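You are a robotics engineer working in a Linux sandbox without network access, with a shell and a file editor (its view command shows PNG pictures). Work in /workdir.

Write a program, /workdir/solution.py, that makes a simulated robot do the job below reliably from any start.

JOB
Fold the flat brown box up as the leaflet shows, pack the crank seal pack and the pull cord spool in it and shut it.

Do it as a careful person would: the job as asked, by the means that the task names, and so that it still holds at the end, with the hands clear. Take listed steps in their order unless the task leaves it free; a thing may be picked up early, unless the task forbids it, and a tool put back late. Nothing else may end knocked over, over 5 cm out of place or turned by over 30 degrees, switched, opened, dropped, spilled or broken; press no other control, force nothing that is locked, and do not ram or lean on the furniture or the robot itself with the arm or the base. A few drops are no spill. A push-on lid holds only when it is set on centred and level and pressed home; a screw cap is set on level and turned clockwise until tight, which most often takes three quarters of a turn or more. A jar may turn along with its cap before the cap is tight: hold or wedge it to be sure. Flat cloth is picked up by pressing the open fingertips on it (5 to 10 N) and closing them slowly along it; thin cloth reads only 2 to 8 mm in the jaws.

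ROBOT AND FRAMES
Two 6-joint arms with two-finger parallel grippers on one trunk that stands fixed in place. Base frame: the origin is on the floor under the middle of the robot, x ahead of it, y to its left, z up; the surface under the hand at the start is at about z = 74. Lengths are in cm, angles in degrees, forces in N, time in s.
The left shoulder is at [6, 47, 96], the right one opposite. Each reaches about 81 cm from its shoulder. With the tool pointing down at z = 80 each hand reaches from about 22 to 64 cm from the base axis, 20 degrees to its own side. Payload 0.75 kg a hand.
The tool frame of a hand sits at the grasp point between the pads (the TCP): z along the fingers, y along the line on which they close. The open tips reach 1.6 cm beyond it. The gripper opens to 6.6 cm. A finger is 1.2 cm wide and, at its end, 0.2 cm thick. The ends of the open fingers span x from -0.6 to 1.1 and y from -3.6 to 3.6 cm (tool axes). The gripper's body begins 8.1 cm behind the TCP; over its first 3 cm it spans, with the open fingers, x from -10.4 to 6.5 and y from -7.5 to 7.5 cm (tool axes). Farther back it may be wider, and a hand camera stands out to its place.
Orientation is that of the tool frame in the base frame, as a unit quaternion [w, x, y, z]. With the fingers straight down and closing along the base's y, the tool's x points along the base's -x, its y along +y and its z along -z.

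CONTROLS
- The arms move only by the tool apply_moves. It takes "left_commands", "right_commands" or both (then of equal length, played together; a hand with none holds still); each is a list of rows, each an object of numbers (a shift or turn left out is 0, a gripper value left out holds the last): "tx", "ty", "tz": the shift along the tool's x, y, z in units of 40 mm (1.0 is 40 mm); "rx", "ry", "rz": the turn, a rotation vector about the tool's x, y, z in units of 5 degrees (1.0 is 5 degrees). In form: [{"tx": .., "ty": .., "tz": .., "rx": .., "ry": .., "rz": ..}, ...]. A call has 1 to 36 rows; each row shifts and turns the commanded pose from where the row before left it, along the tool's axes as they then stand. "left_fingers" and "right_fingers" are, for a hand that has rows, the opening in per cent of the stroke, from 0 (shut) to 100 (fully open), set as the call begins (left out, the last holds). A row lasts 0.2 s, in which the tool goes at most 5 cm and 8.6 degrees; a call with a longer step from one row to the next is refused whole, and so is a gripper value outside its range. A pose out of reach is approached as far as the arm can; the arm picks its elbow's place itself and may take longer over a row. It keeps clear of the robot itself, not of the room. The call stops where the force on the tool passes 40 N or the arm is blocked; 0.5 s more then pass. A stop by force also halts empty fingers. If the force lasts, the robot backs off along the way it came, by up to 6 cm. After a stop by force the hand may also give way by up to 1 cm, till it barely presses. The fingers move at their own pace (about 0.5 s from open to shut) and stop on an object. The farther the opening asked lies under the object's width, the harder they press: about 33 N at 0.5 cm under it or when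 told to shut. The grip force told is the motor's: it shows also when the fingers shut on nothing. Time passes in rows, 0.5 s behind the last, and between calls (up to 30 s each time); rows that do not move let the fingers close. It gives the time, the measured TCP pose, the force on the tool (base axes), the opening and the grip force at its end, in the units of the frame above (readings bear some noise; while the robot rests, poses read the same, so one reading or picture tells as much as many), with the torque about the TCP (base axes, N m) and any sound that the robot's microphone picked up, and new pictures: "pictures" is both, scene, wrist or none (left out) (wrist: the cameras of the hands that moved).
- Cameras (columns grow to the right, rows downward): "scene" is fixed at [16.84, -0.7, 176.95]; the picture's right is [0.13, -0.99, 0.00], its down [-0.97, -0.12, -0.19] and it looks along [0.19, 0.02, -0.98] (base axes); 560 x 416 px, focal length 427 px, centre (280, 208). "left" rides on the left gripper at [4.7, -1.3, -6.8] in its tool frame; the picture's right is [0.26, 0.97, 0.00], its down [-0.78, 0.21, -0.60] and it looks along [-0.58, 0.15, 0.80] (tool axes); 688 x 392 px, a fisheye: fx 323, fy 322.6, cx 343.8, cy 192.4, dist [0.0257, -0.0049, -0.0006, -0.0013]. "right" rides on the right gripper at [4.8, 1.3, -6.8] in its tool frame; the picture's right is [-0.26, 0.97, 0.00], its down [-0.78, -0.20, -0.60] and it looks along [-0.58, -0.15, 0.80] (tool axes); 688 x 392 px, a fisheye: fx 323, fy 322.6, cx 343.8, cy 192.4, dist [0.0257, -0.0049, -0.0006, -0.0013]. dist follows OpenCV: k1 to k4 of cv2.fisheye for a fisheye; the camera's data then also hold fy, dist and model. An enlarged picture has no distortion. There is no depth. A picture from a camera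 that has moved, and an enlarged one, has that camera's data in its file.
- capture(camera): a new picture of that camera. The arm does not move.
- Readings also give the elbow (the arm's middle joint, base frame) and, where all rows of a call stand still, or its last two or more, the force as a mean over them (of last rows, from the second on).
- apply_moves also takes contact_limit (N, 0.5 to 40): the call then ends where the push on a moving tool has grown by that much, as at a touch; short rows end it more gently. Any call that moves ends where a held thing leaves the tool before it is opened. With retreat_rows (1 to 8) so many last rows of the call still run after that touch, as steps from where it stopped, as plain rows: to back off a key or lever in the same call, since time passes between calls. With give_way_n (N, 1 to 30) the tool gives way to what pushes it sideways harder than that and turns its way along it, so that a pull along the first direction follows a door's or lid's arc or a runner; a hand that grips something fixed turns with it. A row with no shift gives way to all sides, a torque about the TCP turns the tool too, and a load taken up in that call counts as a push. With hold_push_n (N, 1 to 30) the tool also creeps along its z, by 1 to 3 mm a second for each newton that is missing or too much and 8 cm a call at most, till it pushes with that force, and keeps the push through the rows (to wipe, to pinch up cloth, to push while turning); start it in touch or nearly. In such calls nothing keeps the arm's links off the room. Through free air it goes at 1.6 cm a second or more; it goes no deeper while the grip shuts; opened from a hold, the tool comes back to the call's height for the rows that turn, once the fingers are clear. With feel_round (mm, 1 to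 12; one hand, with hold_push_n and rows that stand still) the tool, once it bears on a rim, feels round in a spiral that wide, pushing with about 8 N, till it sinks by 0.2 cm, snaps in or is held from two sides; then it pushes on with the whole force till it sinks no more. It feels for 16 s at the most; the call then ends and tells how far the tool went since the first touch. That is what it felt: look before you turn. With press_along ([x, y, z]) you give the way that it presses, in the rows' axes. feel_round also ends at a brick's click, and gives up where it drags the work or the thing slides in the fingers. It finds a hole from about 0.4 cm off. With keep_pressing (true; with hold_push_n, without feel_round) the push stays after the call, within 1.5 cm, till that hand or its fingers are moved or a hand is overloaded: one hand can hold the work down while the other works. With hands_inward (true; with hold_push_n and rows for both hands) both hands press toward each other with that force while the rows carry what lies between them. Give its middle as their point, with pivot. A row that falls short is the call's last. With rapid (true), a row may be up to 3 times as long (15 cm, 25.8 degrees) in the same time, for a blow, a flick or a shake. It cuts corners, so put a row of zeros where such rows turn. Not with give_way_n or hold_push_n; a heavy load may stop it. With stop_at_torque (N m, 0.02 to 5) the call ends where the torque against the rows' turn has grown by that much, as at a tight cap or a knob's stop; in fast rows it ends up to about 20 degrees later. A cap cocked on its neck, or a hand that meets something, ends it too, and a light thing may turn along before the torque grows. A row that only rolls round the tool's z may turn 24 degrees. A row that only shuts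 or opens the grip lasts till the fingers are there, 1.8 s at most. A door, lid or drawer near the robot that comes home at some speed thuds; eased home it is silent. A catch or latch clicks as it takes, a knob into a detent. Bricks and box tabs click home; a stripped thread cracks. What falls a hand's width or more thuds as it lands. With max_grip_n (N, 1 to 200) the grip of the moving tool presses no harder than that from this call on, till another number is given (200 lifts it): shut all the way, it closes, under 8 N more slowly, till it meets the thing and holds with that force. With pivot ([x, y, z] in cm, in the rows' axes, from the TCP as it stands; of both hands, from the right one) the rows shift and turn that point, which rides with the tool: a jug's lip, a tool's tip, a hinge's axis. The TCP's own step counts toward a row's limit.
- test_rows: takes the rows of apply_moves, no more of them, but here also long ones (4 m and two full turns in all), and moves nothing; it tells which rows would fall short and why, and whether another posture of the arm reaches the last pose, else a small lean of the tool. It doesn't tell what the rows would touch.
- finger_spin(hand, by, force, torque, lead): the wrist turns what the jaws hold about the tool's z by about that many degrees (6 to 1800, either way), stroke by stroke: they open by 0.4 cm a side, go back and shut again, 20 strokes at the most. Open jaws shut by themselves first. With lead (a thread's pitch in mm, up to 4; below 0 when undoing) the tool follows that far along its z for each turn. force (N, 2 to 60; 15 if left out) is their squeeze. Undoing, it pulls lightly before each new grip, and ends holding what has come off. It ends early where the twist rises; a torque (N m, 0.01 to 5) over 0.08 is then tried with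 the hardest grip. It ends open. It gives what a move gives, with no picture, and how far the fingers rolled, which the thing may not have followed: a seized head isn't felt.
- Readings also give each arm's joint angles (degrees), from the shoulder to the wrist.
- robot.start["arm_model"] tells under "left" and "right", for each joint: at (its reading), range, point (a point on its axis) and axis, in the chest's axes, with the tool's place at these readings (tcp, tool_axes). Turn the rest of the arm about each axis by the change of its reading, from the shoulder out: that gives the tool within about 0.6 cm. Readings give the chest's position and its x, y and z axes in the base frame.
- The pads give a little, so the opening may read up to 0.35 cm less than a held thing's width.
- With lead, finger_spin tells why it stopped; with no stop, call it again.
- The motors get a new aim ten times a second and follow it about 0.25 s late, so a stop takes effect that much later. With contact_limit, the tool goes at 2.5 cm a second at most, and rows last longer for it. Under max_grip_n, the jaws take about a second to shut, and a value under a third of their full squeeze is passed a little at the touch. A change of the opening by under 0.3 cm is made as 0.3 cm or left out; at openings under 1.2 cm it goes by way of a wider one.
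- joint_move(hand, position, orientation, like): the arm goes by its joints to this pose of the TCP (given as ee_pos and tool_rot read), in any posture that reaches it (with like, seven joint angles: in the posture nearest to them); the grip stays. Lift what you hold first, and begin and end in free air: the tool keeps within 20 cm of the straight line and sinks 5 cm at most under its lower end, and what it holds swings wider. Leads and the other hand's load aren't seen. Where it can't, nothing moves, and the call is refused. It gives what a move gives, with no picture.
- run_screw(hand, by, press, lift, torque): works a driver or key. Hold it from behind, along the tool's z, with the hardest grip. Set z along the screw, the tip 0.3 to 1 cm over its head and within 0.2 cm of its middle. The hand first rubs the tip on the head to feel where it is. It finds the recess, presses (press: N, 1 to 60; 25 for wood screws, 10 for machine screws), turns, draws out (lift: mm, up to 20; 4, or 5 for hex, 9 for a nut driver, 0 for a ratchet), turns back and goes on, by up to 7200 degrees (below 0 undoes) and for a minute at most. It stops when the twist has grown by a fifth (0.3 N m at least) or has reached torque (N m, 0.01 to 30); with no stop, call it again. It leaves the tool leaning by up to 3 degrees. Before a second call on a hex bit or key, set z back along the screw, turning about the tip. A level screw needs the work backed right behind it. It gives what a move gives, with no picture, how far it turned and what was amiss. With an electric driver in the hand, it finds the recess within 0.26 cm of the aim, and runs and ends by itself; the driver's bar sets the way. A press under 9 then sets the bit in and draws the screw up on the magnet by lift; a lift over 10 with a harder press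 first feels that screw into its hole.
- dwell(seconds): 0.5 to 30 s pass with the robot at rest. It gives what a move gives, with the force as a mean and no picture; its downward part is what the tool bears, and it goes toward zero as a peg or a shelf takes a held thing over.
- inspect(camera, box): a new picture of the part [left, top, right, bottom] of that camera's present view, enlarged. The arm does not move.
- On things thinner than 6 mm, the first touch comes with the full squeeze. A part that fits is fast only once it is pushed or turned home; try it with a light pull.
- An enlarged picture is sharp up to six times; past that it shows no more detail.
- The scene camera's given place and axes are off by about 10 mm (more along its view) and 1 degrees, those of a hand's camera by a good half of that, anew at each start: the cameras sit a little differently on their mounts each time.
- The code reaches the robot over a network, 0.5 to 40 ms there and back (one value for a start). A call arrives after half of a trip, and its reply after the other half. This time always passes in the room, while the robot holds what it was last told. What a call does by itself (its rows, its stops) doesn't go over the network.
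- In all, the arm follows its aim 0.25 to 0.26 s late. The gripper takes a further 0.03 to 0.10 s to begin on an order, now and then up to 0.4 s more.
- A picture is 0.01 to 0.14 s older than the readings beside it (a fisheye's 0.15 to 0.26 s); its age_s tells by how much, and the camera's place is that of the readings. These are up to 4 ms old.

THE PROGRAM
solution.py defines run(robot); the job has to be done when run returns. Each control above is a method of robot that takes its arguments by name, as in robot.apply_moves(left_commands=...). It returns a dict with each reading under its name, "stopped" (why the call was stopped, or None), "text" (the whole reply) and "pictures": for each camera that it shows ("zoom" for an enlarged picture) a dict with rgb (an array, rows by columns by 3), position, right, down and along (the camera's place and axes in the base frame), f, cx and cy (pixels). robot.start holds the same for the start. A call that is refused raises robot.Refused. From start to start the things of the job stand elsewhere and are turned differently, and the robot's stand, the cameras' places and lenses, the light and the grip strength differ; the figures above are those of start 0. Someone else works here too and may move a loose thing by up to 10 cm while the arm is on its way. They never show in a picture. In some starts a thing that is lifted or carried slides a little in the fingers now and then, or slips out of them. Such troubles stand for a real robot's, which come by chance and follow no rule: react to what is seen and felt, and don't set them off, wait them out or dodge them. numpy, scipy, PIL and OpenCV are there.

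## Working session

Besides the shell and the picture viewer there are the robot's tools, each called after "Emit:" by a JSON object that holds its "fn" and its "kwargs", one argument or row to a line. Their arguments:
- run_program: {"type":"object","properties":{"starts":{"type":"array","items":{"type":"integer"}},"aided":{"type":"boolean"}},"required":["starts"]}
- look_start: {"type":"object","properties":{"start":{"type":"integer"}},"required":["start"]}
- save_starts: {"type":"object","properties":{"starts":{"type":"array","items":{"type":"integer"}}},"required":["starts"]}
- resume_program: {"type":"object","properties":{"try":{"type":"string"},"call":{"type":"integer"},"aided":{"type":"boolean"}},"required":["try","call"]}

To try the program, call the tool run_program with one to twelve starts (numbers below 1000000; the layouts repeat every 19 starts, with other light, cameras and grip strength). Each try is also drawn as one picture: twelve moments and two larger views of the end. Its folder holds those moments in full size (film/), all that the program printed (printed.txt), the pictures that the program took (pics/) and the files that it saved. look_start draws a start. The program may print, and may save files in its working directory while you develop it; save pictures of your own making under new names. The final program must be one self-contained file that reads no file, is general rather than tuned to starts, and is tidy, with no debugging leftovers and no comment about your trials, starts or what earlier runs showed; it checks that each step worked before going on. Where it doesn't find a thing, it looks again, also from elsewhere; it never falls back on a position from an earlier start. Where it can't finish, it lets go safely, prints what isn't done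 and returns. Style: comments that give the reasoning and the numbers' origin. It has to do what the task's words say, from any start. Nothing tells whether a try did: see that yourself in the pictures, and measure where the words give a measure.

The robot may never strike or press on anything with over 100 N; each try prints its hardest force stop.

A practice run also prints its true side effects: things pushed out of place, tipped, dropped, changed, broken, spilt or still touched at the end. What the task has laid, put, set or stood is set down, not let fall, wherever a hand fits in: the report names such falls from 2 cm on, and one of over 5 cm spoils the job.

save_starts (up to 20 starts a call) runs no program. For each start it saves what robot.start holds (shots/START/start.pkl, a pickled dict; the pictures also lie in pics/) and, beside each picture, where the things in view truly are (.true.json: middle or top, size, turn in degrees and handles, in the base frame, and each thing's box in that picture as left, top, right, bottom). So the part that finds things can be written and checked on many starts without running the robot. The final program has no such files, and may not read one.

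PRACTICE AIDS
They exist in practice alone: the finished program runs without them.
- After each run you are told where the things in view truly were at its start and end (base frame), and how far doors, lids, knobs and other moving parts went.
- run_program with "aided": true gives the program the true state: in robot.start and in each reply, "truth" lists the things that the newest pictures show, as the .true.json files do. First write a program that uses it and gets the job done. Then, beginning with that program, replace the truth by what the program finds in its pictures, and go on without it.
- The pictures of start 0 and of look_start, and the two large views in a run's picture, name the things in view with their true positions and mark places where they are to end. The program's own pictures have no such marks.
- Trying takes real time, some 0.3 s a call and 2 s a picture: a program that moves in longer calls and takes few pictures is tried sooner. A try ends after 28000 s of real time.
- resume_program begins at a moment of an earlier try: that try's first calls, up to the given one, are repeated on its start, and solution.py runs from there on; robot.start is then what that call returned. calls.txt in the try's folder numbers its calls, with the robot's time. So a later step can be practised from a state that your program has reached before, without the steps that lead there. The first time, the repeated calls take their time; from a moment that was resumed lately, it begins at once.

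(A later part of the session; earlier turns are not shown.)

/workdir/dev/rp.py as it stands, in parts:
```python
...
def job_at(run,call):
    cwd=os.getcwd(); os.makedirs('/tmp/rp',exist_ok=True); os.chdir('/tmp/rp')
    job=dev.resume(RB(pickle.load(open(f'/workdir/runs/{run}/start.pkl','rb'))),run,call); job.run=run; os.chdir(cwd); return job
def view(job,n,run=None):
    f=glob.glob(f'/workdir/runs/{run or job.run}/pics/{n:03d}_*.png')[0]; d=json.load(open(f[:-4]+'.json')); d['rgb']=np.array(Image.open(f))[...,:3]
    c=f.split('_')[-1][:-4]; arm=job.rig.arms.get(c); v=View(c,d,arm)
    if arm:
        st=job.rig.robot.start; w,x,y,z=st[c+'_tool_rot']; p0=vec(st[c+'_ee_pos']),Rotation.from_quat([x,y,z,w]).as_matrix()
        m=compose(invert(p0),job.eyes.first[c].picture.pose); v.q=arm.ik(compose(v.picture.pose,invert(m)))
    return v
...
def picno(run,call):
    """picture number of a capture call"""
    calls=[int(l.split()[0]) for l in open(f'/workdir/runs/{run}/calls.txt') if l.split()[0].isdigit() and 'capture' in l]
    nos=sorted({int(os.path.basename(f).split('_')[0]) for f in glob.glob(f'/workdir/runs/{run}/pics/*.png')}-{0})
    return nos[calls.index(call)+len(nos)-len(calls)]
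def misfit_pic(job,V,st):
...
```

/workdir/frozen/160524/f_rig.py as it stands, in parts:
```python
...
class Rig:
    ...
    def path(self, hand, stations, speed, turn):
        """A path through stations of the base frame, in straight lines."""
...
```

```bash
cd /workdir && cat src/d_card.py; sed -n '/^def shut/,/^def /p' dev/ops0.py
```

```text
from c_cam import *  #dev


# ---------------------------------------------------------------- the box

# The box frame has its origin on the table under the middle of the bottom panel, with v along
# the blank toward the lid and u across it. Outlines (cm) are measured on the flat blank.
CARD = 0.3
HALF_U, HALF_V, WALL = 8.65, 7.65, 5.8
LID_HALF, LID_LENGTH = 8.2, 14.31


def both_halves(half):
    return half + [(-u, v) for u, v in reversed(half)]


def make_panels():
    """name: (parent, point on its crease, crease axis for folding up, outline)."""
    to_front, to_back = (-1, 0, 0), (1, 0, 0)
    panels = {
        "bottom": (None, (0, 0), to_back, both_halves([(8.65, -7.65), (8.65, 7.65)])),
        "front": ("bottom", (0, -7.65), to_front, both_halves([(8.8, -13.47), (8.8, -7.65)])),
        "top": ("front", (0, -13.47), to_front, both_halves([(8.33, -14.15), (8.36, -13.47)])),
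        "inner": ("top", (0, -14.15), to_front, both_halves(
            [(3.0, -19.77), (3.25, -20.07), (6.3, -20.07), (6.52, -19.77), (8.05, -19.77), (8.33, -14.15)])),
        "back": ("bottom", (0, 7.65), to_back, both_halves([(8.63, 7.65), (8.63, 13.44)])),
        "lid": ("back", (0, 13.44), to_back, both_halves([(8.2, 13.44), (8.2, 27.75)])),
        "flap": ("lid", (0, 27.75), to_back, both_halves([(7.7, 27.75), (6.5, 32.67)])),
    }
    side = [(8.65, -7.36), (14.42, -7.36), (14.42, 7.36), (8.65, 7.36)]
    ear = [(8.97, 7.32), (14.22, 7.32), (14.22, 11.31), (13.2, 13.31), (8.97, 13.31)]
    wing = [(8.2, 14.15), (9.15, 14.35), (10.0, 14.9), (11.1, 16.03), (12.12, 17.6), (13.12, 19.57),
            (13.12, 25.1), (8.2, 27.07)]
    for s, mark in ((1, "+"), (-1, "-")):
        def flip(outline, t=1):
            return [(s * u, t * v) for u, v in outline][::s * t]
        panels["side" + mark] = ("bottom", (s * 8.65, 0), (0, -s, 0), flip(side))
        panels["front ear" + mark] = ("side" + mark, (0, -7.32), to_front, flip(ear, -1))
        panels["back ear" + mark] = ("side" + mark, (0, 7.32), to_back, flip(ear))
        panels["wing" + mark] = ("lid", (s * 8.2, 0), (0, -s, 0), flip(wing))
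    return panels


PANELS = make_panels()
CREASES = list(PANELS)[1:]
SLOTS = [[(s * 4.765 + a * 1.835, -6.98 + b * 0.24) for a, b in ((-1, -1), (-1, 1), (1, 1), (1, -1))]
         for s in (1, -1)]


def fold(angles):
    """Pose of each panel in the box frame; a panel's flat (u, v, height over mid-card) is its own frame."""
    poses = {"bottom": (vec(0, 0, CARD / 2), np.eye(3))}
    for name in CREASES:
        parent, (u, v), axis, _ = PANELS[name]
        R = rot_x(axis[0] * angles[name]) if axis[0] else rot_y(axis[1] * angles[name])
        poses[name] = compose(poses[parent], (vec(u, v, 0) - R @ vec(u, v, 0), R))
    return poses


def on_panel(angles, name, u, v, height=0.0):
    p, R = fold(angles)[name]
    return p + R @ vec(u, v, height)


def edge_samples():
    """Points along every panel's outline and the slots: panel number, place, direction."""
    rows = []
    for i, (name, panel) in enumerate(PANELS.items()):
        for outline in [panel[3]] + (SLOTS if name == "bottom" else []):
            for a, b in zip(vec(outline), np.roll(vec(outline), -1, 0)):
                length = norm(b - a)
                if length > 0.9:
                    for t in np.linspace(0.25, length - 0.25, max(2, int(length / 0.6))):
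                        rows.append(np.r_[i, a + (b - a) * t / length, 0, (b - a) / length, 0])
    rows = np.array(rows)
    return rows[:, 0].astype(int), rows[:, 1:4], rows[:, 4:7]


EDGE_PANEL, EDGE_POINT, EDGE_ALONG = edge_samples()


def stacked(angles):
    poses = list(fold(angles).values())
    return np.array([p for p, _ in poses]), np.array([R for _, R in poses])


def inside(outline, points):
    a = vec(outline)
    b = np.roll(a, -1, 0)
    x, y = points[:, :1], points[:, 1:2]
    crosses = (a[:, 1] > y) != (b[:, 1] > y)
    at = a[:, 0] + (y - a[:, 1]) * (b[:, 0] - a[:, 0]) / (b[:, 1] - a[:, 1] + 1e-12)
    return (crosses & (x < at)).sum(1) % 2 == 1


def card_hits(angles, eye, points):
    """For rays from the eye through the points: how far along (1 = at the point) each panel is met."""
    hits = np.full((len(points), len(PANELS)), np.inf)
    for i, ((name, (p, R)), panel) in enumerate(zip(fold(angles).items(), PANELS.values())):
        o, d = (eye - p) @ R, (points - eye) @ R
        t = -o[2] / np.where(np.abs(d[:, 2]) < 1e-9, 1e-9, d[:, 2])
        at = o[:2] + t[:, None] * d[:, :2]
        met = (t > 0) & inside(panel[3], at)
        if name == "bottom":
            met &= ~(inside(SLOTS[0], at) | inside(SLOTS[1], at))
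        hits[met, i] = t[met]
    return hits


def silhouette(picture, pose, angles):
    """The box's outline as a camera should see it (pose: the camera in the box frame).

    Returns its points (panel number, place on it), their pixels and their normals.
    """
    shifts, turns = stacked(angles)
    R = turns[EDGE_PANEL]
    along = np.einsum("nij,nj->ni", R, EDGE_ALONG)
    face = R[:, :, 2]
    outward = np.cross(along, face)
    middle = shifts[EDGE_PANEL] + np.einsum("nij,nj->ni", R, EDGE_POINT)
    # Of the card's two faces, the one whose edge lies farther out makes the outline.
    beyond = np.cross(along, middle - pose[0])
    beyond *= np.sign((beyond * outward).sum(1))[:, None] / np.linalg.norm(beyond, axis=1)[:, None]
    height = np.sign((beyond * face).sum(1)) * CARD / 2
    points = middle + height[:, None] * face
    x, n = picture.across(points, along, beyond, pose)
    rows, columns = picture.light.shape
    shows = (np.isinf(card_hits(angles, pose[0], points + 0.2 * beyond)).all(1)
             & ((points - pose[0]) @ pose[1][:, 2] > 1)
             & (x > 3).all(1) & (x < (columns - 4, rows - 4)).all(1))
    local = EDGE_POINT + height[:, None] * (0, 0, 1)
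    return EDGE_PANEL[shows], local[shows], x[shows], n[shows]


def match_silhouette(picture, pose, angles, reach):
    """Those points of the outline that show against the table, with the pixels where they do."""
    panel, local, x, n = silhouette(picture, pose, angles)
    good, seen = picture.card_edges(x, n, reach)
    return panel[good], local[good], seen[good], n[good]


def subdivided(outline, step):
    a = vec(outline)
    return np.vstack([np.linspace(p, q, int(norm(q - p) / step) + 1, endpoint=False)
                      for p, q in zip(a, np.roll(a, -1, 0))])


def flat_points(points):
    return np.c_[points, np.zeros(len(points))]


# Outlines in short pieces, since a fisheye bends them; and points all over each panel.
RIMS = [flat_points(subdivided(panel[3], 3)) for panel in PANELS.values()]
RIM_ENDS = np.cumsum([len(rim) for rim in RIMS])[:-1]
SPOTS = grid(np.arange(-12.5, 13, 2.5), np.arange(-18.5, 33, 2.5))
COVERS = [np.vstack([rim, flat_points(SPOTS[inside(panel[3], SPOTS)])]) for rim, panel in zip(RIMS, PANELS.values())]
PANEL_PLANES = {name: outline_planes(panel[3]) for name, panel in PANELS.items()}


def folded(point_sets, angles):
    return [p + points @ R.T for points, (p, R) in zip(point_sets, fold(angles).values())]


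def panel_middle(angles, name):
    return on_panel(angles, name, *np.mean(PANELS[name][3], 0))


def card_gaps(points, angles):
    """Distance of points (box frame) from each panel's card."""
    gaps = {}
    for name, (p, R) in fold(angles).items():
        local = (points - p) @ R
        gaps[name] = np.hypot(np.maximum(outside_by(PANEL_PLANES[name], local), 0),
                              np.maximum(np.abs(local[:, 2]) - CARD / 2, 0))
    return gaps
def shut(rig,lean=48):
    A=rig.scene.angles; al=(0,-lean,0); o=(.41,-3.43,1.6); ar=(0,50,90)
    L=lambda p,F=(0,0,0): at(rig,(0,*p),al,o,F=F)
    Rr=lambda p,F=(0,0,0): at(rig,(0,*p),ar,F=F)
    up=lambda a,r: vec(7.65,.15)+r*vec(cosd(a),sind(a))+.15*vec(sind(a),-cosd(a))
    lid=lambda ph,h: vec(7.65,5.94)+h*vec(-cosd(ph),sind(ph))+.2*vec(sind(ph),cosd(ph))
    def fl(ph,f,rho=3.2,out=.25): return lid(ph,14.31)-.2*vec(sind(ph),cosd(ph))+rho*vec(-cosd(ph-f),sind(ph-f))+out*vec(sind(ph-f),cosd(ph-f))
    go(rig,right=Rr((-11,7)),fingers={'right':0}); rig.move(1,right=[Rr((-8.2,4.3))],free=True)
    a0=A['back']+A['lid']*.7
    go(rig,left=L(up(a0-14,24)),fingers={'left':6.6}); rig.move(1.2,left=[L(up(a0-12,18))],free=True); tr(rig,'under')
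    rig.move(1.2,left=[L(up(a,r)) for a,r in ((a0,18),(55,17),(70,14.5),(82,12),(90,10.7))]); tr(rig,'up')
    for phs in ((75,60),(52,),(46,),(40,)): rig.move(.4,left=[L(lid(p,4.9)) for p in phs]); tr(rig,phs)
    snap(rig,p=(0,0,6),w=16); save(rig,'half')
    f0=A['flap']
    rig.move(1.5,right=[Rr((-12,8)),Rr(fl(40,f0,out=2)+(-1,0))]); tr(rig,'ready')
    Lp=lambda ph: L((3.4,lid(ph,4.3/cosd(ph))[1]))
    for ph,f in ((40,f0),(39,75),(37,90),(33,106),(26,106),(20,106),(16,104)):
        rig.move(.5,right=[Rr(fl(ph,f))],left=[Lp(ph)]); tr(rig,(ph,f))
    rig.move(1,right=[Rr((-12,9))]); tr(rig,'away')
    for ph in (8,0): rig.move(.3,left=[Lp(ph)]); tr(rig,ph)
    P=lambda z,f=0: at(rig,(0,-5.5,z),(0,25,90),F=(0,0,-f))
    rig.move(1,right=[P(10),P(7)]); rig.move(.4,right=[P(6.1,10)],wait=10); tr(rig,'pressed')
    rig.move(1,left=[L((6,10)),L((10,16))]); tr(rig,'left off')
    rig.move(1,right=[P(6.2),P(12)]); tr(rig,'off'); rig.take(rig.robot.dwell(seconds=10)); snap(rig,p=(0,0,6),w=16)
def wing2(rig,s,t2,f2,e0=100,end=166):
def shut(rig,lean=48):
    A=rig.scene.angles; al=(0,-lean,0); o=(.41,-3.43,1.6); ar=(0,50,90)
    L=lambda p,F=(0,0,0): at(rig,(0,*p),al,o,F=F)
    Rr=lambda p,F=(0,0,0): at(rig,(0,*p),ar,F=F)
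    up=lambda a,r: vec(7.65,.15)+r*vec(cosd(a),sind(a))+.15*vec(sind(a),-cosd(a))
    lid=lambda ph,h: vec(7.65,5.94)+h*vec(-cosd(ph),sind(ph))+.15*vec(sind(ph),cosd(ph))
    def fl(ph,f,rho=3.2,out=.25): return lid(ph,14.31)-.15*vec(sind(ph),cosd(ph))+rho*vec(-cosd(ph-f),sind(ph-f))+out*vec(sind(ph-f),cosd(ph-f))
    N=lambda ph,f=6: -f*vec(0,sind(ph),cosd(ph))
    go(rig,right=Rr((-11,7)),fingers={'right':0}); rig.move(1,right=[Rr((-8.0,4.3))],free=True)
    a0=A['back']+A['lid']*.7
    go(rig,left=L(up(a0-14,24)),fingers={'left':6.6}); rig.move(1.2,left=[L(up(a0-12,18))],free=True); tr(rig,'under')
    rig.move(1.2,left=[L(up(a,r)) for a,r in ((a0,18),(55,17),(70,14.5),(82,12),(90,10.7))]); tr(rig,'up')
    for phs in ((75,60),(50,40),(34,28)): rig.move(.4,left=[L(lid(p,4.9),N(p)) for p in phs]); tr(rig,phs)
    snap(rig,p=(0,0,6),w=16); save(rig,'half')
    f0=A['flap']
    rig.move(1.5,right=[Rr((-12,6)),Rr(fl(28,f0,out=2)+(-3,0)),Rr(fl(28,f0,out=1.5))]); tr(rig,'ready')
    Lp=lambda ph,f=6: L((3.35,lid(ph,4.3/cosd(ph))[1]),N(ph,f))
    for ph,f in ((28,f0),(28,75),(28,90),(27,108),(23,108),(19,108),(16,104)):
        rig.move(.5,right=[Rr(fl(ph,f),(0,3*(f>80),0))],left=[Lp(ph)]); tr(rig,(ph,f))
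    rig.move(1,right=[Rr((-12,9))]); tr(rig,'away')
    for ph in (8,0): rig.move(.3,left=[Lp(ph,12)]); tr(rig,ph)
    P=lambda z,f=0: at(rig,(0,-5.5,z),(0,25,90),F=(0,0,-f))
    rig.move(1,right=[P(10),P(7)]); rig.move(.4,right=[P(6.1,10)],wait=10); tr(rig,'pressed'); save(rig,'pressed')
    rig.move(1,left=[L((6,10)),L((10,16))]); tr(rig,'left off')
    rig.move(1,right=[P(6.2),P(12)]); tr(rig,'off'); rig.take(rig.robot.dwell(seconds=10)); snap(rig,p=(0,0,6),w=16)
```

```bash
cd /workdir; cat src/j_eyes.py src/e_scene.py; cat dev/rp.py
```

```text
from i_plan import *  #dev


# ---------------------------------------------------------------- looking

# Points to look at when searching the table; each picture takes in some 25 cm round its point.
SEARCH_POINTS = ((36, 10), (34, -18), (50, -15), (34, 32), (48, 12), (34, -38))


class Eyes:
    """Keeps track of the box and the two things, and looks from elsewhere when they don't show."""

    def __init__(self, rig):
        self.rig, self.scene, self.room = rig, rig.scene, rig.room
        self.first = {c: View(c, rig.robot.start["pictures"][c], rig.arms.get(c)) for c in (*HANDS, "scene")}

    def tour(self, *points):
        """Views of the table: by the fixed camera with the hands aside, then by the hands' cameras."""
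        self.rig.clear_away()
        yield self.rig.views("scene")
        for x, y in (*points, *SEARCH_POINTS):
            hand = "left" if y > 8 else "right"
            self.rig.retire(OTHER[hand])
            if self.go_to_view((hand, q) for q in self.rig.viewpoints(hand, vec(x, y, TABLE), 32)):
                yield self.rig.views("scene", hand)

    def go_to_view(self, options):
        """Take the first of some viewpoints (hand, motor angles) to which there is a way; returns its hand."""
        for hand, q in itertools.islice(options, 4):
            with contextlib.suppress(Trouble):
                self.rig.travel(hand, q)
                return hand

    def survey(self):
        """Find everything, and measure the arms' errors on the flat blank."""
        rig, room, shots = self.rig, self.room, []
        unmounted = [hand for hand in HANDS if not self.scene.learn_mount(self.first[hand])]
        room.leaflet = find_leaflet(rig.shots([self.first["scene"]]))
        for views in self.tour():
            shots += rig.shots(views)
            room.table, place = find_table(shots), find_blank(shots)
            if room.table and place is not None:
                self.scene.state[PLACE] = place
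                if self.recognise(views, WIDE_REACHES):
                    break
        else:
            raise Trouble("the flat box is nowhere to be seen")
        seen = views + [view for hand in HANDS for view in self.calibrate(hand, hand in unmounted)]
        rig.clear_away()
        seen += rig.views("scene")
        room.table = find_table(rig.shots(seen))
        leaflet = find_leaflet(rig.shots(seen[-1:]))
        room.leaflet = room.leaflet if leaflet is None else leaflet
        for name in CORNERS:
            self.find(name, seen[-1])

    def calibrate(self, hand, unmounted):
        """Five pictures of the blank, each from where it tells most, bring a hand's error under 2 mm."""
        self.rig.retire(OTHER[hand])
        targets = placed(self.scene.place[None], vec((0, -12, 0), (0, 3, 0), (0, 20, 0)))[0]
        options, good = self.promises([hand], targets), []
        for _ in range(8):
            known = np.linalg.inv(self.scene.cov)
            options.sort(key=lambda option: -np.linalg.slogdet(known + option[1])[1])
            if self.go_to_view(where for where, _ in options):
                views = self.rig.views(hand)
                unmounted = unmounted and not self.scene.learn_mount(views[0])
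                good += views * self.recognise(views, WIDE_REACHES)
            options = options[1:]
            if len(good) == 5:
                break
        if len(good) < 3:
            raise Trouble(f"the {hand} hand's camera does not make out the box")
        return good

    def promises(self, hands, targets):
        """Viewpoints (hand, motor angles) on these targets, each with the information that it should give."""
        found, state = [], self.scene.state
        for hand, target in itertools.product(hands, targets):
            for q in self.rig.viewpoints(hand, target):
                view = copy.copy(self.first[hand])
                view.q, picture = q, view.picture
                outline = silhouette(picture, view.box_pose(state), self.scene.angles)
                # Only what stands out against the table counts, and not what the black fingers hide.
                behind = picture.on_plane(outline[2], TABLE, view.world_pose(state))
                clear = ((outside_by(self.room.table, behind) < 0) & (self.room.leaflet_gaps(behind) > 0)
                         & (picture.sample(picture.light, outline[2]) > 110))
                found.append(((hand, q), self.scene.evidence(view, state, [part[clear] for part in outline], 0.5)[0]))
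        return found

    def recognise(self, views, reaches=REACHES):
        """Bring the box's place and creases up to date; False if these pictures don't show it."""
        scene, known = self.scene, self.scene.cov.copy()
        arms = {hand: arm_balls(arm, arm.q, arm.opening) for hand, arm in self.rig.arms.items()}
        backdrops = [self.room.backdrop(*shot, np.vstack([balls for hand, balls in arms.items() if hand != view.camera]))
                     for view, shot in zip(views, self.rig.shots(views))]
        # The box is sought as expected, then as moved by someone, at last with other creases too.
        for surprise in range(3):
            if surprise == 1:
                scene.unsettle(8, 25)
            if surprise == 2:
                scene.loosen(15, CREASES)
            state, cov, fitting = scene.fit(views, reaches, scene.search(views, backdrops, surprise > 0))
            misfit = scene.misfit(views, backdrops, state)
            dev_seen(self, views, state, cov, surprise, fitting, misfit)  #dev
            if fitting >= 25 and misfit < 20:
                scene.adopt(state)
                scene.cov = cov
                return True
        scene.cov = known
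        return False

    def look(self, *hands):
        """Look at the box with the fixed camera and these hands'; True if all is where it was thought to be."""
        before, things = self.scene.place.copy(), dict(self.room.things)
        self.scene.unsettle(0.35, 1)
        views = self.rig.views("scene", *hands)
        if not self.recognise(views):
            if not any(self.recognise(views) for views in self.tour(before[:2])):
                raise Trouble("the box cannot be made out")
            return False
        for name, old in things.items():
            new = self.spot(name, views[:1])
            # Things are moved by up to 10 cm; a likeness farther off is something else.
            if new is not None and apart(new, old, 10) > 1.5 and norm(new[:2] - old[:2]) < 12:
                self.room.things[name] = new
        if apart(self.scene.place, before) > 1.3:
            self.rig.let_go()
            return False
        return all(self.room.things[name] is old for name, old in things.items())

    def measure(self, creases, within):
        """Look at creases from up to three better viewpoints, till they are known to within so many degrees."""
        for _ in range(3):
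            worst = max(creases, key=self.scene.doubt)
            if self.scene.doubt(worst) <= within:
                return
            self.rig.clear_away()
            target = placed(self.scene.place[None], panel_middle(self.scene.angles, worst)[None])[0]
            known, i = np.linalg.inv(self.scene.cov), INDEX[worst]
            options = sorted(self.promises(HANDS, target), key=lambda option: np.linalg.inv(known + option[1])[i, i])
            hand = self.go_to_view(where for where, _ in options)
            if hand:
                self.recognise(self.rig.views("scene", hand))

    def floor(self, place):
        """How far over the table a thing lies at this place: it may be on card."""
        p, R = on_table(self.scene.place)
        gaps = card_gaps((vec(*place[:2], TABLE + CARD)[None] - p) @ R, self.scene.angles)
        return CARD if min(gaps.values()) < 0.2 else 0.0

    def spot(self, name, views):
        """Where these views show a thing, with its turn taken as near as can be to the last; or None."""
        old = self.room.things.get(name)
        found = find_thing(name, self.rig.shots(views), self.room.table, 0 if old is None else self.floor(old), old)
        dev_spotted(self, name, views, found)  #dev
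        if found and found[1] > 0.45:
            place = found[0]
            if old is not None:
                place[2] = old[2] + (name == PACK) * ((place[2] - old[2] + 90) % 180 - 90)
            return place

    def find(self, name, *views):
        """Find a thing in these views, else all over the table."""
        points = [place[:2] for place in (self.room.things.get(name), self.scene.place) if place is not None]
        for attempt in itertools.chain([views] if views else [], self.tour(*points)):
            place = self.spot(name, attempt)
            if place is not None:
                self.room.things[name] = place
                return
        raise Trouble(f"the {name} is nowhere to be seen")
from d_card import *  #dev


# ---------------------------------------------------------------- what is known

N_ERRORS = len(ERROR_SPREAD)
PART = {"left": slice(0, N_ERRORS), "right": slice(N_ERRORS, 2 * N_ERRORS),
        "scene": slice(2 * N_ERRORS, 2 * N_ERRORS + 6)}
PLACE = slice(2 * N_ERRORS + 6, 2 * N_ERRORS + 9)
ANGLES = slice(PLACE.stop, PLACE.stop + len(CREASES))
INDEX = {crease: ANGLES.start + i for i, crease in enumerate(CREASES)}
# What the error model leaves unexplained in a single picture (cm, degrees): play in the joints.
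PICTURE_SPREAD = vec(0.08, 0.08, 0.08, 0.2, 0.2, 0.2)
# Edges are sought within so many pixels, pass by pass; wider while the arms' errors aren't known.
REACHES, WIDE_REACHES = (8, 5, 3, 2), (24, 16, 10, 6, 4, 2.5)


@functools.lru_cache(8)
def folded_rims(angles):
    return folded(RIMS, dict(zip(CREASES, angles)))


class View:
    """A picture, the camera that took it and, for a hand's camera, the arm's angles then."""

    def __init__(self, camera, data, arm=None):
        self.camera, self.picture, self.arm = camera, Picture(data), arm
        self.q = arm.q.copy() if arm else None
        self.slack = np.zeros(6)

    def world_pose(self, state):
        errors = state[PART[self.camera]]
        return self.arm.camera_pose(self.q, errors) if self.arm else nudge(self.picture.pose, errors)

    def box_pose(self, state):
        return compose(invert(on_table(state[PLACE])), self.world_pose(state))

    def distance(self, state):
        """How far away the card in this picture is, for the most part."""
        points, pose = np.vstack(folded_rims(tuple(state[ANGLES]))), self.box_pose(state)
        pixels, away = self.picture.project(points, pose), np.linalg.norm(points - pose[0], axis=1)
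        shown = (pixels > 0).all(1) & (pixels < self.picture.light.shape[::-1]).all(1)
        return np.percentile(away[shown] if shown.any() else away, 15)

    def pixel_area(self, state):
        """The card that a pixel covers at half size, cm2."""
        return (2 * self.distance(state) / self.picture.f[0]) ** 2

    def shadow(self, state):
        """The box's silhouette in the picture at half size."""
        mask, pose = np.zeros(self.picture.light[::2, ::2].shape, np.uint8), self.box_pose(state)
        pixels = self.picture.project(np.vstack(folded_rims(tuple(state[ANGLES]))), pose)
        for rim in np.split(np.int32(np.clip(pixels, -5000, 5000) * 4), RIM_ENDS):
            cv2.fillPoly(mask, [rim], 1, shift=3)
        return mask


class Scene:
    """A Kalman filter over the errors of arms and cameras, the box's place and its creases."""

    def __init__(self, arms):
        self.arms = arms
        self.state = np.zeros(ANGLES.stop)
        self.cov = np.diag(np.r_[ERROR_SPREAD, ERROR_SPREAD, 1, 1, 1.5, 1, 1, 1, 3, 3, 4,
                                 [0.2] * len(CREASES)] ** 2)
        self.locked = set()    # creases that the front wall's tabs hold fast
        self.adopt(self.state)

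    def adopt(self, state):
        self.state = state
        for hand, arm in self.arms.items():
            arm.errors = state[PART[hand]]

    @property
    def place(self):
        return self.state[PLACE]

    @property
    def angles(self):
        return dict(zip(CREASES, self.state[ANGLES]))

    def doubt(self, crease):
        return self.cov[INDEX[crease], INDEX[crease]] ** 0.5

    def expect(self, crease, angle, spread):
        """Forget what was known of a crease: it has been moved to about this angle."""
        i = INDEX[crease]
        self.state[i], self.cov[i], self.cov[:, i] = angle, 0, 0
        self.cov[i, i] = spread ** 2

    def lock(self, angles):
        for crease, angle in angles.items():
            self.expect(crease, angle, 0.5)
            self.locked.add(crease)

    def loosen(self, spread, creases):
        """These creases may have moved by about this much."""
        for crease in set(creases) - self.locked:
            self.cov[INDEX[crease], INDEX[crease]] += spread ** 2

    def unsettle(self, shift, turn, place=None):
        """The box may have slid and turned by about this much (from `place`, if given)."""
        if place is not None:
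            self.state[PLACE] = place
        self.cov[PLACE, PLACE] += np.diag(vec(shift, shift, turn) ** 2)

    def learn_mount(self, view):
        found = fit_mount(view.picture, view.arm)
        if found is None:
            return False
        seen, information = found
        rows = np.eye(len(self.state))[PART[view.camera]][6:12]
        # The finger's measured shape is itself good to about 0.3 mm and 0.2 degrees.
        noise = np.linalg.inv(information + 1e-3 * np.eye(6)) + np.diag(vec(0.03, 0.03, 0.05, 0.2, 0.2, 0.2) ** 2)
        gain = self.cov @ rows.T @ np.linalg.inv(rows @ self.cov @ rows.T + noise)
        self.adopt(self.state + gain @ (seen - rows @ self.state))
        self.cov = self.cov - gain @ rows @ self.cov
        return True

    def evidence(self, view, state, matches, scale):
        """One picture's normal equations on the state, with its own slack eliminated."""
        panel, local, seen, normals = matches
        base = view.box_pose(state)

        def residuals(y):
            shifts, turns = stacked(dict(zip(CREASES, y[6:])))
            points = shifts[panel] + np.einsum("nij,nj->ni", turns[panel], local)
            return ((view.picture.project(points, nudge(base, y[:6])) - seen) * normals).sum(1)

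        r, J = jacobian(residuals, np.r_[view.slack, state[ANGLES]])
        H, g = robust_step(r, J, scale)
        chain = np.zeros((len(H), len(state)))
        chain[6:, ANGLES] = np.eye(len(CREASES))
        for i in np.r_[PART[view.camera], PLACE]:
            p, R = view.box_pose(state + 1e-3 * (np.arange(len(state)) == i))
            chain[:6, i] = np.r_[p - base[0], rotvec(R @ base[1].T)] / 1e-3
        own = np.diag(1 / PICTURE_SPREAD ** 2)
        inverse, pull, link = np.linalg.inv(H[:6, :6] + own), g[:6] + own @ view.slack, H[:6] @ chain
        return (chain.T @ H @ chain - link.T @ inverse @ link, chain.T @ g - link.T @ inverse @ pull,
                lambda step: view.slack - inverse @ (pull + link @ step), r)

    def fit(self, views, reaches, state):
        """Fit the outline to the pictures, seeking its edges within fewer and fewer pixels.

        Returns the state, its covariance, and how many outline points fit within a pixel or so.
        """
        prior = np.linalg.inv(self.cov)
        for view in views:
            view.slack = np.zeros(6)
        # Close by, the same error is so many more pixels.
        zooms = [np.clip(22 / view.distance(state), 1, 3) for view in views]
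        for reach in reaches:
            angles = dict(zip(CREASES, state[ANGLES]))
            matches = [match_silhouette(v.picture, nudge(v.box_pose(state), v.slack), angles, reach * zoom)
                       for v, zoom in zip(views, zooms)]
            for _ in range(2):
                parts = [self.evidence(v, state, m, max(0.5, reach / 5) * zoom) for v, m, zoom in zip(views, matches, zooms)]
                H = prior + sum(p[0] for p in parts)
                step = -np.linalg.solve(H, prior @ (state - self.state) + sum(p[1] for p in parts))
                state = state + step
                for view, part in zip(views, parts):
                    view.slack = part[2](step)
        return state, np.linalg.inv(H), sum((np.abs(p[3]) < 1.2).sum() for p in parts)

    def search(self, views, backdrops, wide):
        """A first guess of the state: the one whose silhouette covers most card and least table.

        Unlike the fit of the outline this cannot lock on to a wrong edge. With `wide`, the box
        is sought up to 12 cm and 40 degrees from where it was.
        """
        spread = np.sqrt(np.diag(self.cov))
        cm2 = [view.pixel_area(self.state) for view in views]

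        def score(state):
            # A standard deviation away from what is expected costs as much as 1 cm2 of card.
            covered = sum(k * b[v.shadow(state) > 0].sum() for v, b, k in zip(views, backdrops, cm2))
            return covered - (((state - self.state) / spread) ** 2).sum()

        def changed(state, where, value):
            state = state.copy()
            state[where] = value
            return state

        state = self.state
        if wide:
            places = self.place + grid(np.arange(-12, 13, 3), np.arange(-12, 13, 3), np.arange(-40, 41, 10))
            state = max((changed(state, PLACE, place) for place in places), key=score)
        steps = np.zeros(len(state))
        for view in views:
            steps[PART[view.camera]][3:6] = np.where(spread[PART[view.camera]][3:6] > 1.2, 2, 0)
        steps[PLACE] = np.where(spread[PLACE] > 0.3, (1, 1, 2), 0)
        for _ in range(2):
            state = climb(score, state, steps, 2)
            for i in np.r_[ANGLES][spread[ANGLES] > 2]:
                reach = np.arange(-3, 3.01, min(0.5, 3 / spread[i])) * spread[i]
                state = max((changed(state, i, a) for a in np.clip(self.state[i] + reach, -60, 125)), key=score)
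        return state

    @staticmethod
    def misfit(views, backdrops, state):
        """Table seen inside the silhouette and card seen round it, in cm2, in the worst of the pictures."""
        areas = []
        for view, backdrop in zip(views, backdrops):
            inner = view.shadow(state)
            near, far = (cv2.dilate(inner, np.ones((k, k), np.uint8)) for k in (5, 25))
            wrong = (backdrop[cv2.erode(inner, np.ones((5, 5), np.uint8)) > 0] < 0).sum() + (backdrop[far > near] > 0).sum()
            areas.append(wrong * view.pixel_area(state))
        return max(areas)
"""offline replay: job from a checkpoint, views from a run's pictures"""
import sys,os,pickle,json,glob,builtins
sys.path[:0]=['/workdir/src','/workdir/dev']
import dev,l_job
from l_job import *
from PIL import Image
builtins.log=print
class RB:
    class Refused(Exception): pass
    def __init__(s,start): s.start=start
def job_at(run,call):
    cwd=os.getcwd(); os.makedirs('/tmp/rp',exist_ok=True); os.chdir('/tmp/rp')
    job=dev.resume(RB(pickle.load(open(f'/workdir/runs/{run}/start.pkl','rb'))),run,call); job.run=run; os.chdir(cwd); return job
def view(job,n,run=None):
    f=glob.glob(f'/workdir/runs/{run or job.run}/pics/{n:03d}_*.png')[0]; d=json.load(open(f[:-4]+'.json')); d['rgb']=np.array(Image.open(f))[...,:3]
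    c=f.split('_')[-1][:-4]; arm=job.rig.arms.get(c); v=View(c,d,arm)
    if arm:
        st=job.rig.robot.start; w,x,y,z=st[c+'_tool_rot']; p0=vec(st[c+'_ee_pos']),Rotation.from_quat([x,y,z,w]).as_matrix()
        m=compose(invert(p0),job.eyes.first[c].picture.pose); v.q=arm.ik(compose(v.picture.pose,invert(m)))
    return v
def show(ims,cols=2,name='z'):
    h=max(i.shape[0] for i in ims); w=max(i.shape[1] for i in ims); o=np.zeros((h*((len(ims)+cols-1)//cols),w*cols,3),'u1')
    for k,i in enumerate(ims): o[k//cols*h:k//cols*h+i.shape[0],k%cols*w:k%cols*w+i.shape[1]]=i
    Image.fromarray(o).save(f'/workdir/pics/{name}.png')
def classes(p):
    im=(p.rgb*.5).clip(0,255).astype('u1')
    for m,c in ((p.table,(0,60,0)),(p.card,(120,90,0)),(p.white,(255,255,255)),(p.orange,(255,0,0)),(p.deep_blue,(0,0,255))): im[m]=c
    return im
def picno(run,call):
    """picture number of a capture call"""
    calls=[int(l.split()[0]) for l in open(f'/workdir/runs/{run}/calls.txt') if l.split()[0].isdigit() and 'capture' in l]
    nos=sorted({int(os.path.basename(f).split('_')[0]) for f in glob.glob(f'/workdir/runs/{run}/pics/*.png')}-{0})
    return nos[calls.index(call)+len(nos)-len(calls)]
def misfit_pic(job,V,st):
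    ims=[]
    for v in V:
        b=job.room.backdrop(*job.rig.shots([v])[0],np.zeros((1,4))); print(v.camera,Scene.misfit([v],[b],st),v.pixel_area(st))
        inner=v.shadow(st); near,far=(cv2.dilate(inner,np.ones((k,k),'u1')) for k in (5,25))
        im=classes(v.picture)[::2,::2].copy(); im[(cv2.erode(inner,np.ones((5,5),'u1'))>0)&(b<0)]=(255,0,255); im[(far>near)&(b>0)]=(0,255,255)
        ims.append(cv2.resize(im,None,fx=2,fy=2,interpolation=0))
    show(ims)
```

```bash
cd /workdir && cat src/e_room.py; sed -n '/^class Picture/,/def project/p' src/c_cam.py; python3 - <<'E'
import sys; sys.path.insert(0,'dev')
from rp import *
job=job_at('053_start11',475)
V=[view(job,picno('053_start11',c)) for c in (479,480,481)]
misfit_pic(job,V,job.scene.state)
E
```

```text
from e_find import *  #dev


# ---------------------------------------------------------------- keeping clear

def finger_balls(opening, depths):
    """Points (as balls of no size) on both fingers' long edges, so far behind their ends."""
    d = vec(depths)[:, None]
    x = np.hstack([-0.08 - 0.353 * d, 0.9 + 0.208 * d])
    y = opening / 2 + np.hstack([0.096 * d, 0.256 + 0.41 * d])
    return np.array([(x[k, i], s * y[k, j], 1.6 - d[k, 0], 0)
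                     for k in range(len(d)) for i in (0, 1) for j in (0, 1) for s in (1, -1)])


@functools.lru_cache(None)
def hand_shape(hand, opening):
    """Balls (x, y, z, radius in the tool frame) that cover the fingers, rail, camera, motor and wrist."""
    balls = [(x, s * (opening / 2 + 1.5), z, 1.3) for s in (1, -1) for x in (-1.3, 0, 1.5) for z in (-5, -7)]
    balls += [(x, y, -9.1, 1.3) for x in (-0.8, 0.8) for y in np.linspace(-6.5, 6.5, 7)]
    balls += [(5.3, -1.3 * SIDE[hand], -8.3, 1.2), (3.2, -1.3 * SIDE[hand], -9, 1.0)]
    balls += [(-1.2, 0, -12, 3.2), (-5.2, 0, -13, 2.0), (-8.7, 0, -12.3, 3.0), (0, 0, -16.3, 4.2), (0, 0, -20, 3.6)]
    return np.vstack([balls, finger_balls(opening, np.arange(0, 5.7, 0.8))])


def hand_balls(hand, pose, opening):
    balls = hand_shape(hand, round(opening, 1))
    return np.c_[pose[0] + balls[:, :3] @ pose[1].T, balls[:, 3]]


def arm_balls(arm, q, opening):
    """The hand and forearm at motor angles q as balls in the base frame."""
    elbow, wrist, R = arm.chain(q + arm.offsets(q))
    t = np.linspace(0.15, 1, 7)[:, None]
    return np.vstack([hand_balls(arm.name, (wrist + R[:, 2] * HAND, R), opening),
                      np.c_[wrist + t * (elbow - wrist), np.full(7, 3.4)]])


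def ball_gaps(balls, others):
    return (cdist(balls[:, :3], others[:, :3]) - others[:, 3]).min(1) - balls[:, 3]


def deck_gaps(points):
    """The robot refuses to bring a hand within x < 17.9 and z < 83.5, where its own deck is."""
    dx, dz = points[..., 0] - 17.9, points[..., 2] - 83.5
    return np.where((dx > 0) | (dz > 0), np.hypot(np.maximum(dx, 0), np.maximum(dz, 0)), np.maximum(dx, dz))


def thing_gaps(name, place, points):
    p, R = on_table(place)
    local = (points - p) @ R
    if name == PACK:
        aside = np.linalg.norm(np.maximum(np.abs(local[..., :2]) - (5, 2.5), 0), axis=-1)
    else:
        aside = np.maximum(np.linalg.norm(local[..., :2], axis=-1) - 2.6, 0)
    return np.hypot(aside, np.maximum(local[..., 2] - 2, 0))


class Room:
    """The table and what stands on it besides the box."""

    def __init__(self):
        self.table, self.leaflet = None, None
        self.things = {}    # the pack and the spool, while they lie outside the box: name: place

    def board(self):
        return compose(on_table(self.leaflet), (np.zeros(3), LEAFLET_AXES))

    def leaflet_gaps(self, points):
        """Distance from the leaflet and its stand, which takes up 20 cm behind it."""
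        if self.leaflet is None:
            return np.full(points.shape[:-1], np.inf)
        p, R = self.board()
        local, (width, height) = (points - p) @ R, LEAFLET_SIZE
        return np.linalg.norm(local - np.clip(local, (-width / 2, 0, -20), (width / 2, height, 0)), axis=-1)

    def fixed_gaps(self, points):
        """Distance from what a hand has to go round; beyond the shoulders, walls may stand."""
        return np.min([deck_gaps(points), self.leaflet_gaps(points) - 1, 62 - points[..., 1]], 0)

    def backdrop(self, picture, pose, balls):
        """The picture at half size: +1 for card that may be the box's, -1 where it surely isn't.

        Walls, floor and the leaflet's drawings are brown too, and the arms (`balls`) mirror
        any colour, so all these count for nothing.
        """
        rows, columns = picture.light[::2, ::2].shape
        pixels = grid(2 * np.arange(rows), 2 * np.arange(columns))[:, ::-1]
        ground = picture.on_plane(pixels, TABLE, pose)
        over_table = outside_by(self.table, ground) < -1 if self.table else True
        on_board = np.zeros(len(ground), bool)
        if self.leaflet is not None:
            p, R = self.board()
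            eye, end = (pose[0] - p) @ R, (ground - p) @ R
            met = eye + (end - eye) * (eye[2] / np.maximum(eye[2] - end[:, 2:], 1e-3))
            on_board = (end[:, 2] < 0) & (np.abs(met[:, 0]) < LEAFLET_SIZE[0] / 2 + 2) & (met[:, 1] < LEAFLET_SIZE[1] + 2)
        card, table, white = (mask[::2, ::2].ravel() for mask in (picture.card, picture.table, picture.white))
        image = (np.float32(card & over_table & ~on_board) - (table | white & on_board)).reshape(rows, columns)
        balls = balls[(balls[:, :3] - pose[0]) @ pose[1][:, 2] > balls[:, 3] + 10]
        sizes = picture.f[0] * (balls[:, 3] + 0.5) / np.linalg.norm(balls[:, :3] - pose[0], axis=1)
        for pixel, size in zip(picture.project(balls[:, :3], pose), sizes):
            cv2.circle(image, np.int32(pixel / 2).tolist(), int(size / 2 + 1), 0, -1)
        return image
class Picture:
    """A picture with its lens model, sorted by colour."""

    def __init__(self, data):
        self.pose = vec(data["position"]), axes(data["along"], data["down"])
        self.f = vec(data["f"], data.get("fy", data["f"]))
        self.c = vec(data["cx"], data["cy"]) - 0.5
        self.fisheye = data["dist"] if data.get("model") == "fisheye" else None
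        self.measure(cv2.GaussianBlur(np.asarray(data["rgb"], np.float32), (0, 0), 0.7))
        lit = self.light > 120
        bluest = np.percentile(self.warmth[lit], 12) if lit.any() else 0
        if bluest < -0.03:
            table = np.median(self.rgb[lit & (self.warmth < bluest + 0.04)], 0)
            self.measure(self.rgb * np.float32(TABLE_COLOUR / table))
        # Red over green, as a share of green over blue: at most 0.7 on card, in any shade, and
        # at least 1 on the spool, even where that shines.
        red, green, blue = np.moveaxis(self.rgb, 2, 0)
        self.orange = red - green > 0.88 * (np.abs(green - blue) + 25)
        self.deep_blue = self.warmth < -0.21
        self.card = (self.warmth > 0.09) & (self.light > 110) & ~self.orange
        self.table = (self.warmth < -0.05) & (self.light > 90) & ~self.deep_blue
        self.white = (self.light > 400) & (np.abs(self.warmth - 0.02) < 0.06)

    def measure(self, rgb):
        self.rgb, self.light, self.red_blue = rgb, rgb.sum(2), rgb[..., 0] - rgb[..., 2]
        # About +0.16 on brown card, -0.1 on the table, near 0 on grey, white and black.
        self.warmth = self.red_blue / (self.light + 30)

    def project(self, points, pose=None):
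scene 20.551304407090328 0.21186911759886937
left 0.0 0.01979560263870522
right 1.251531058511536 0.009410007958733353
```

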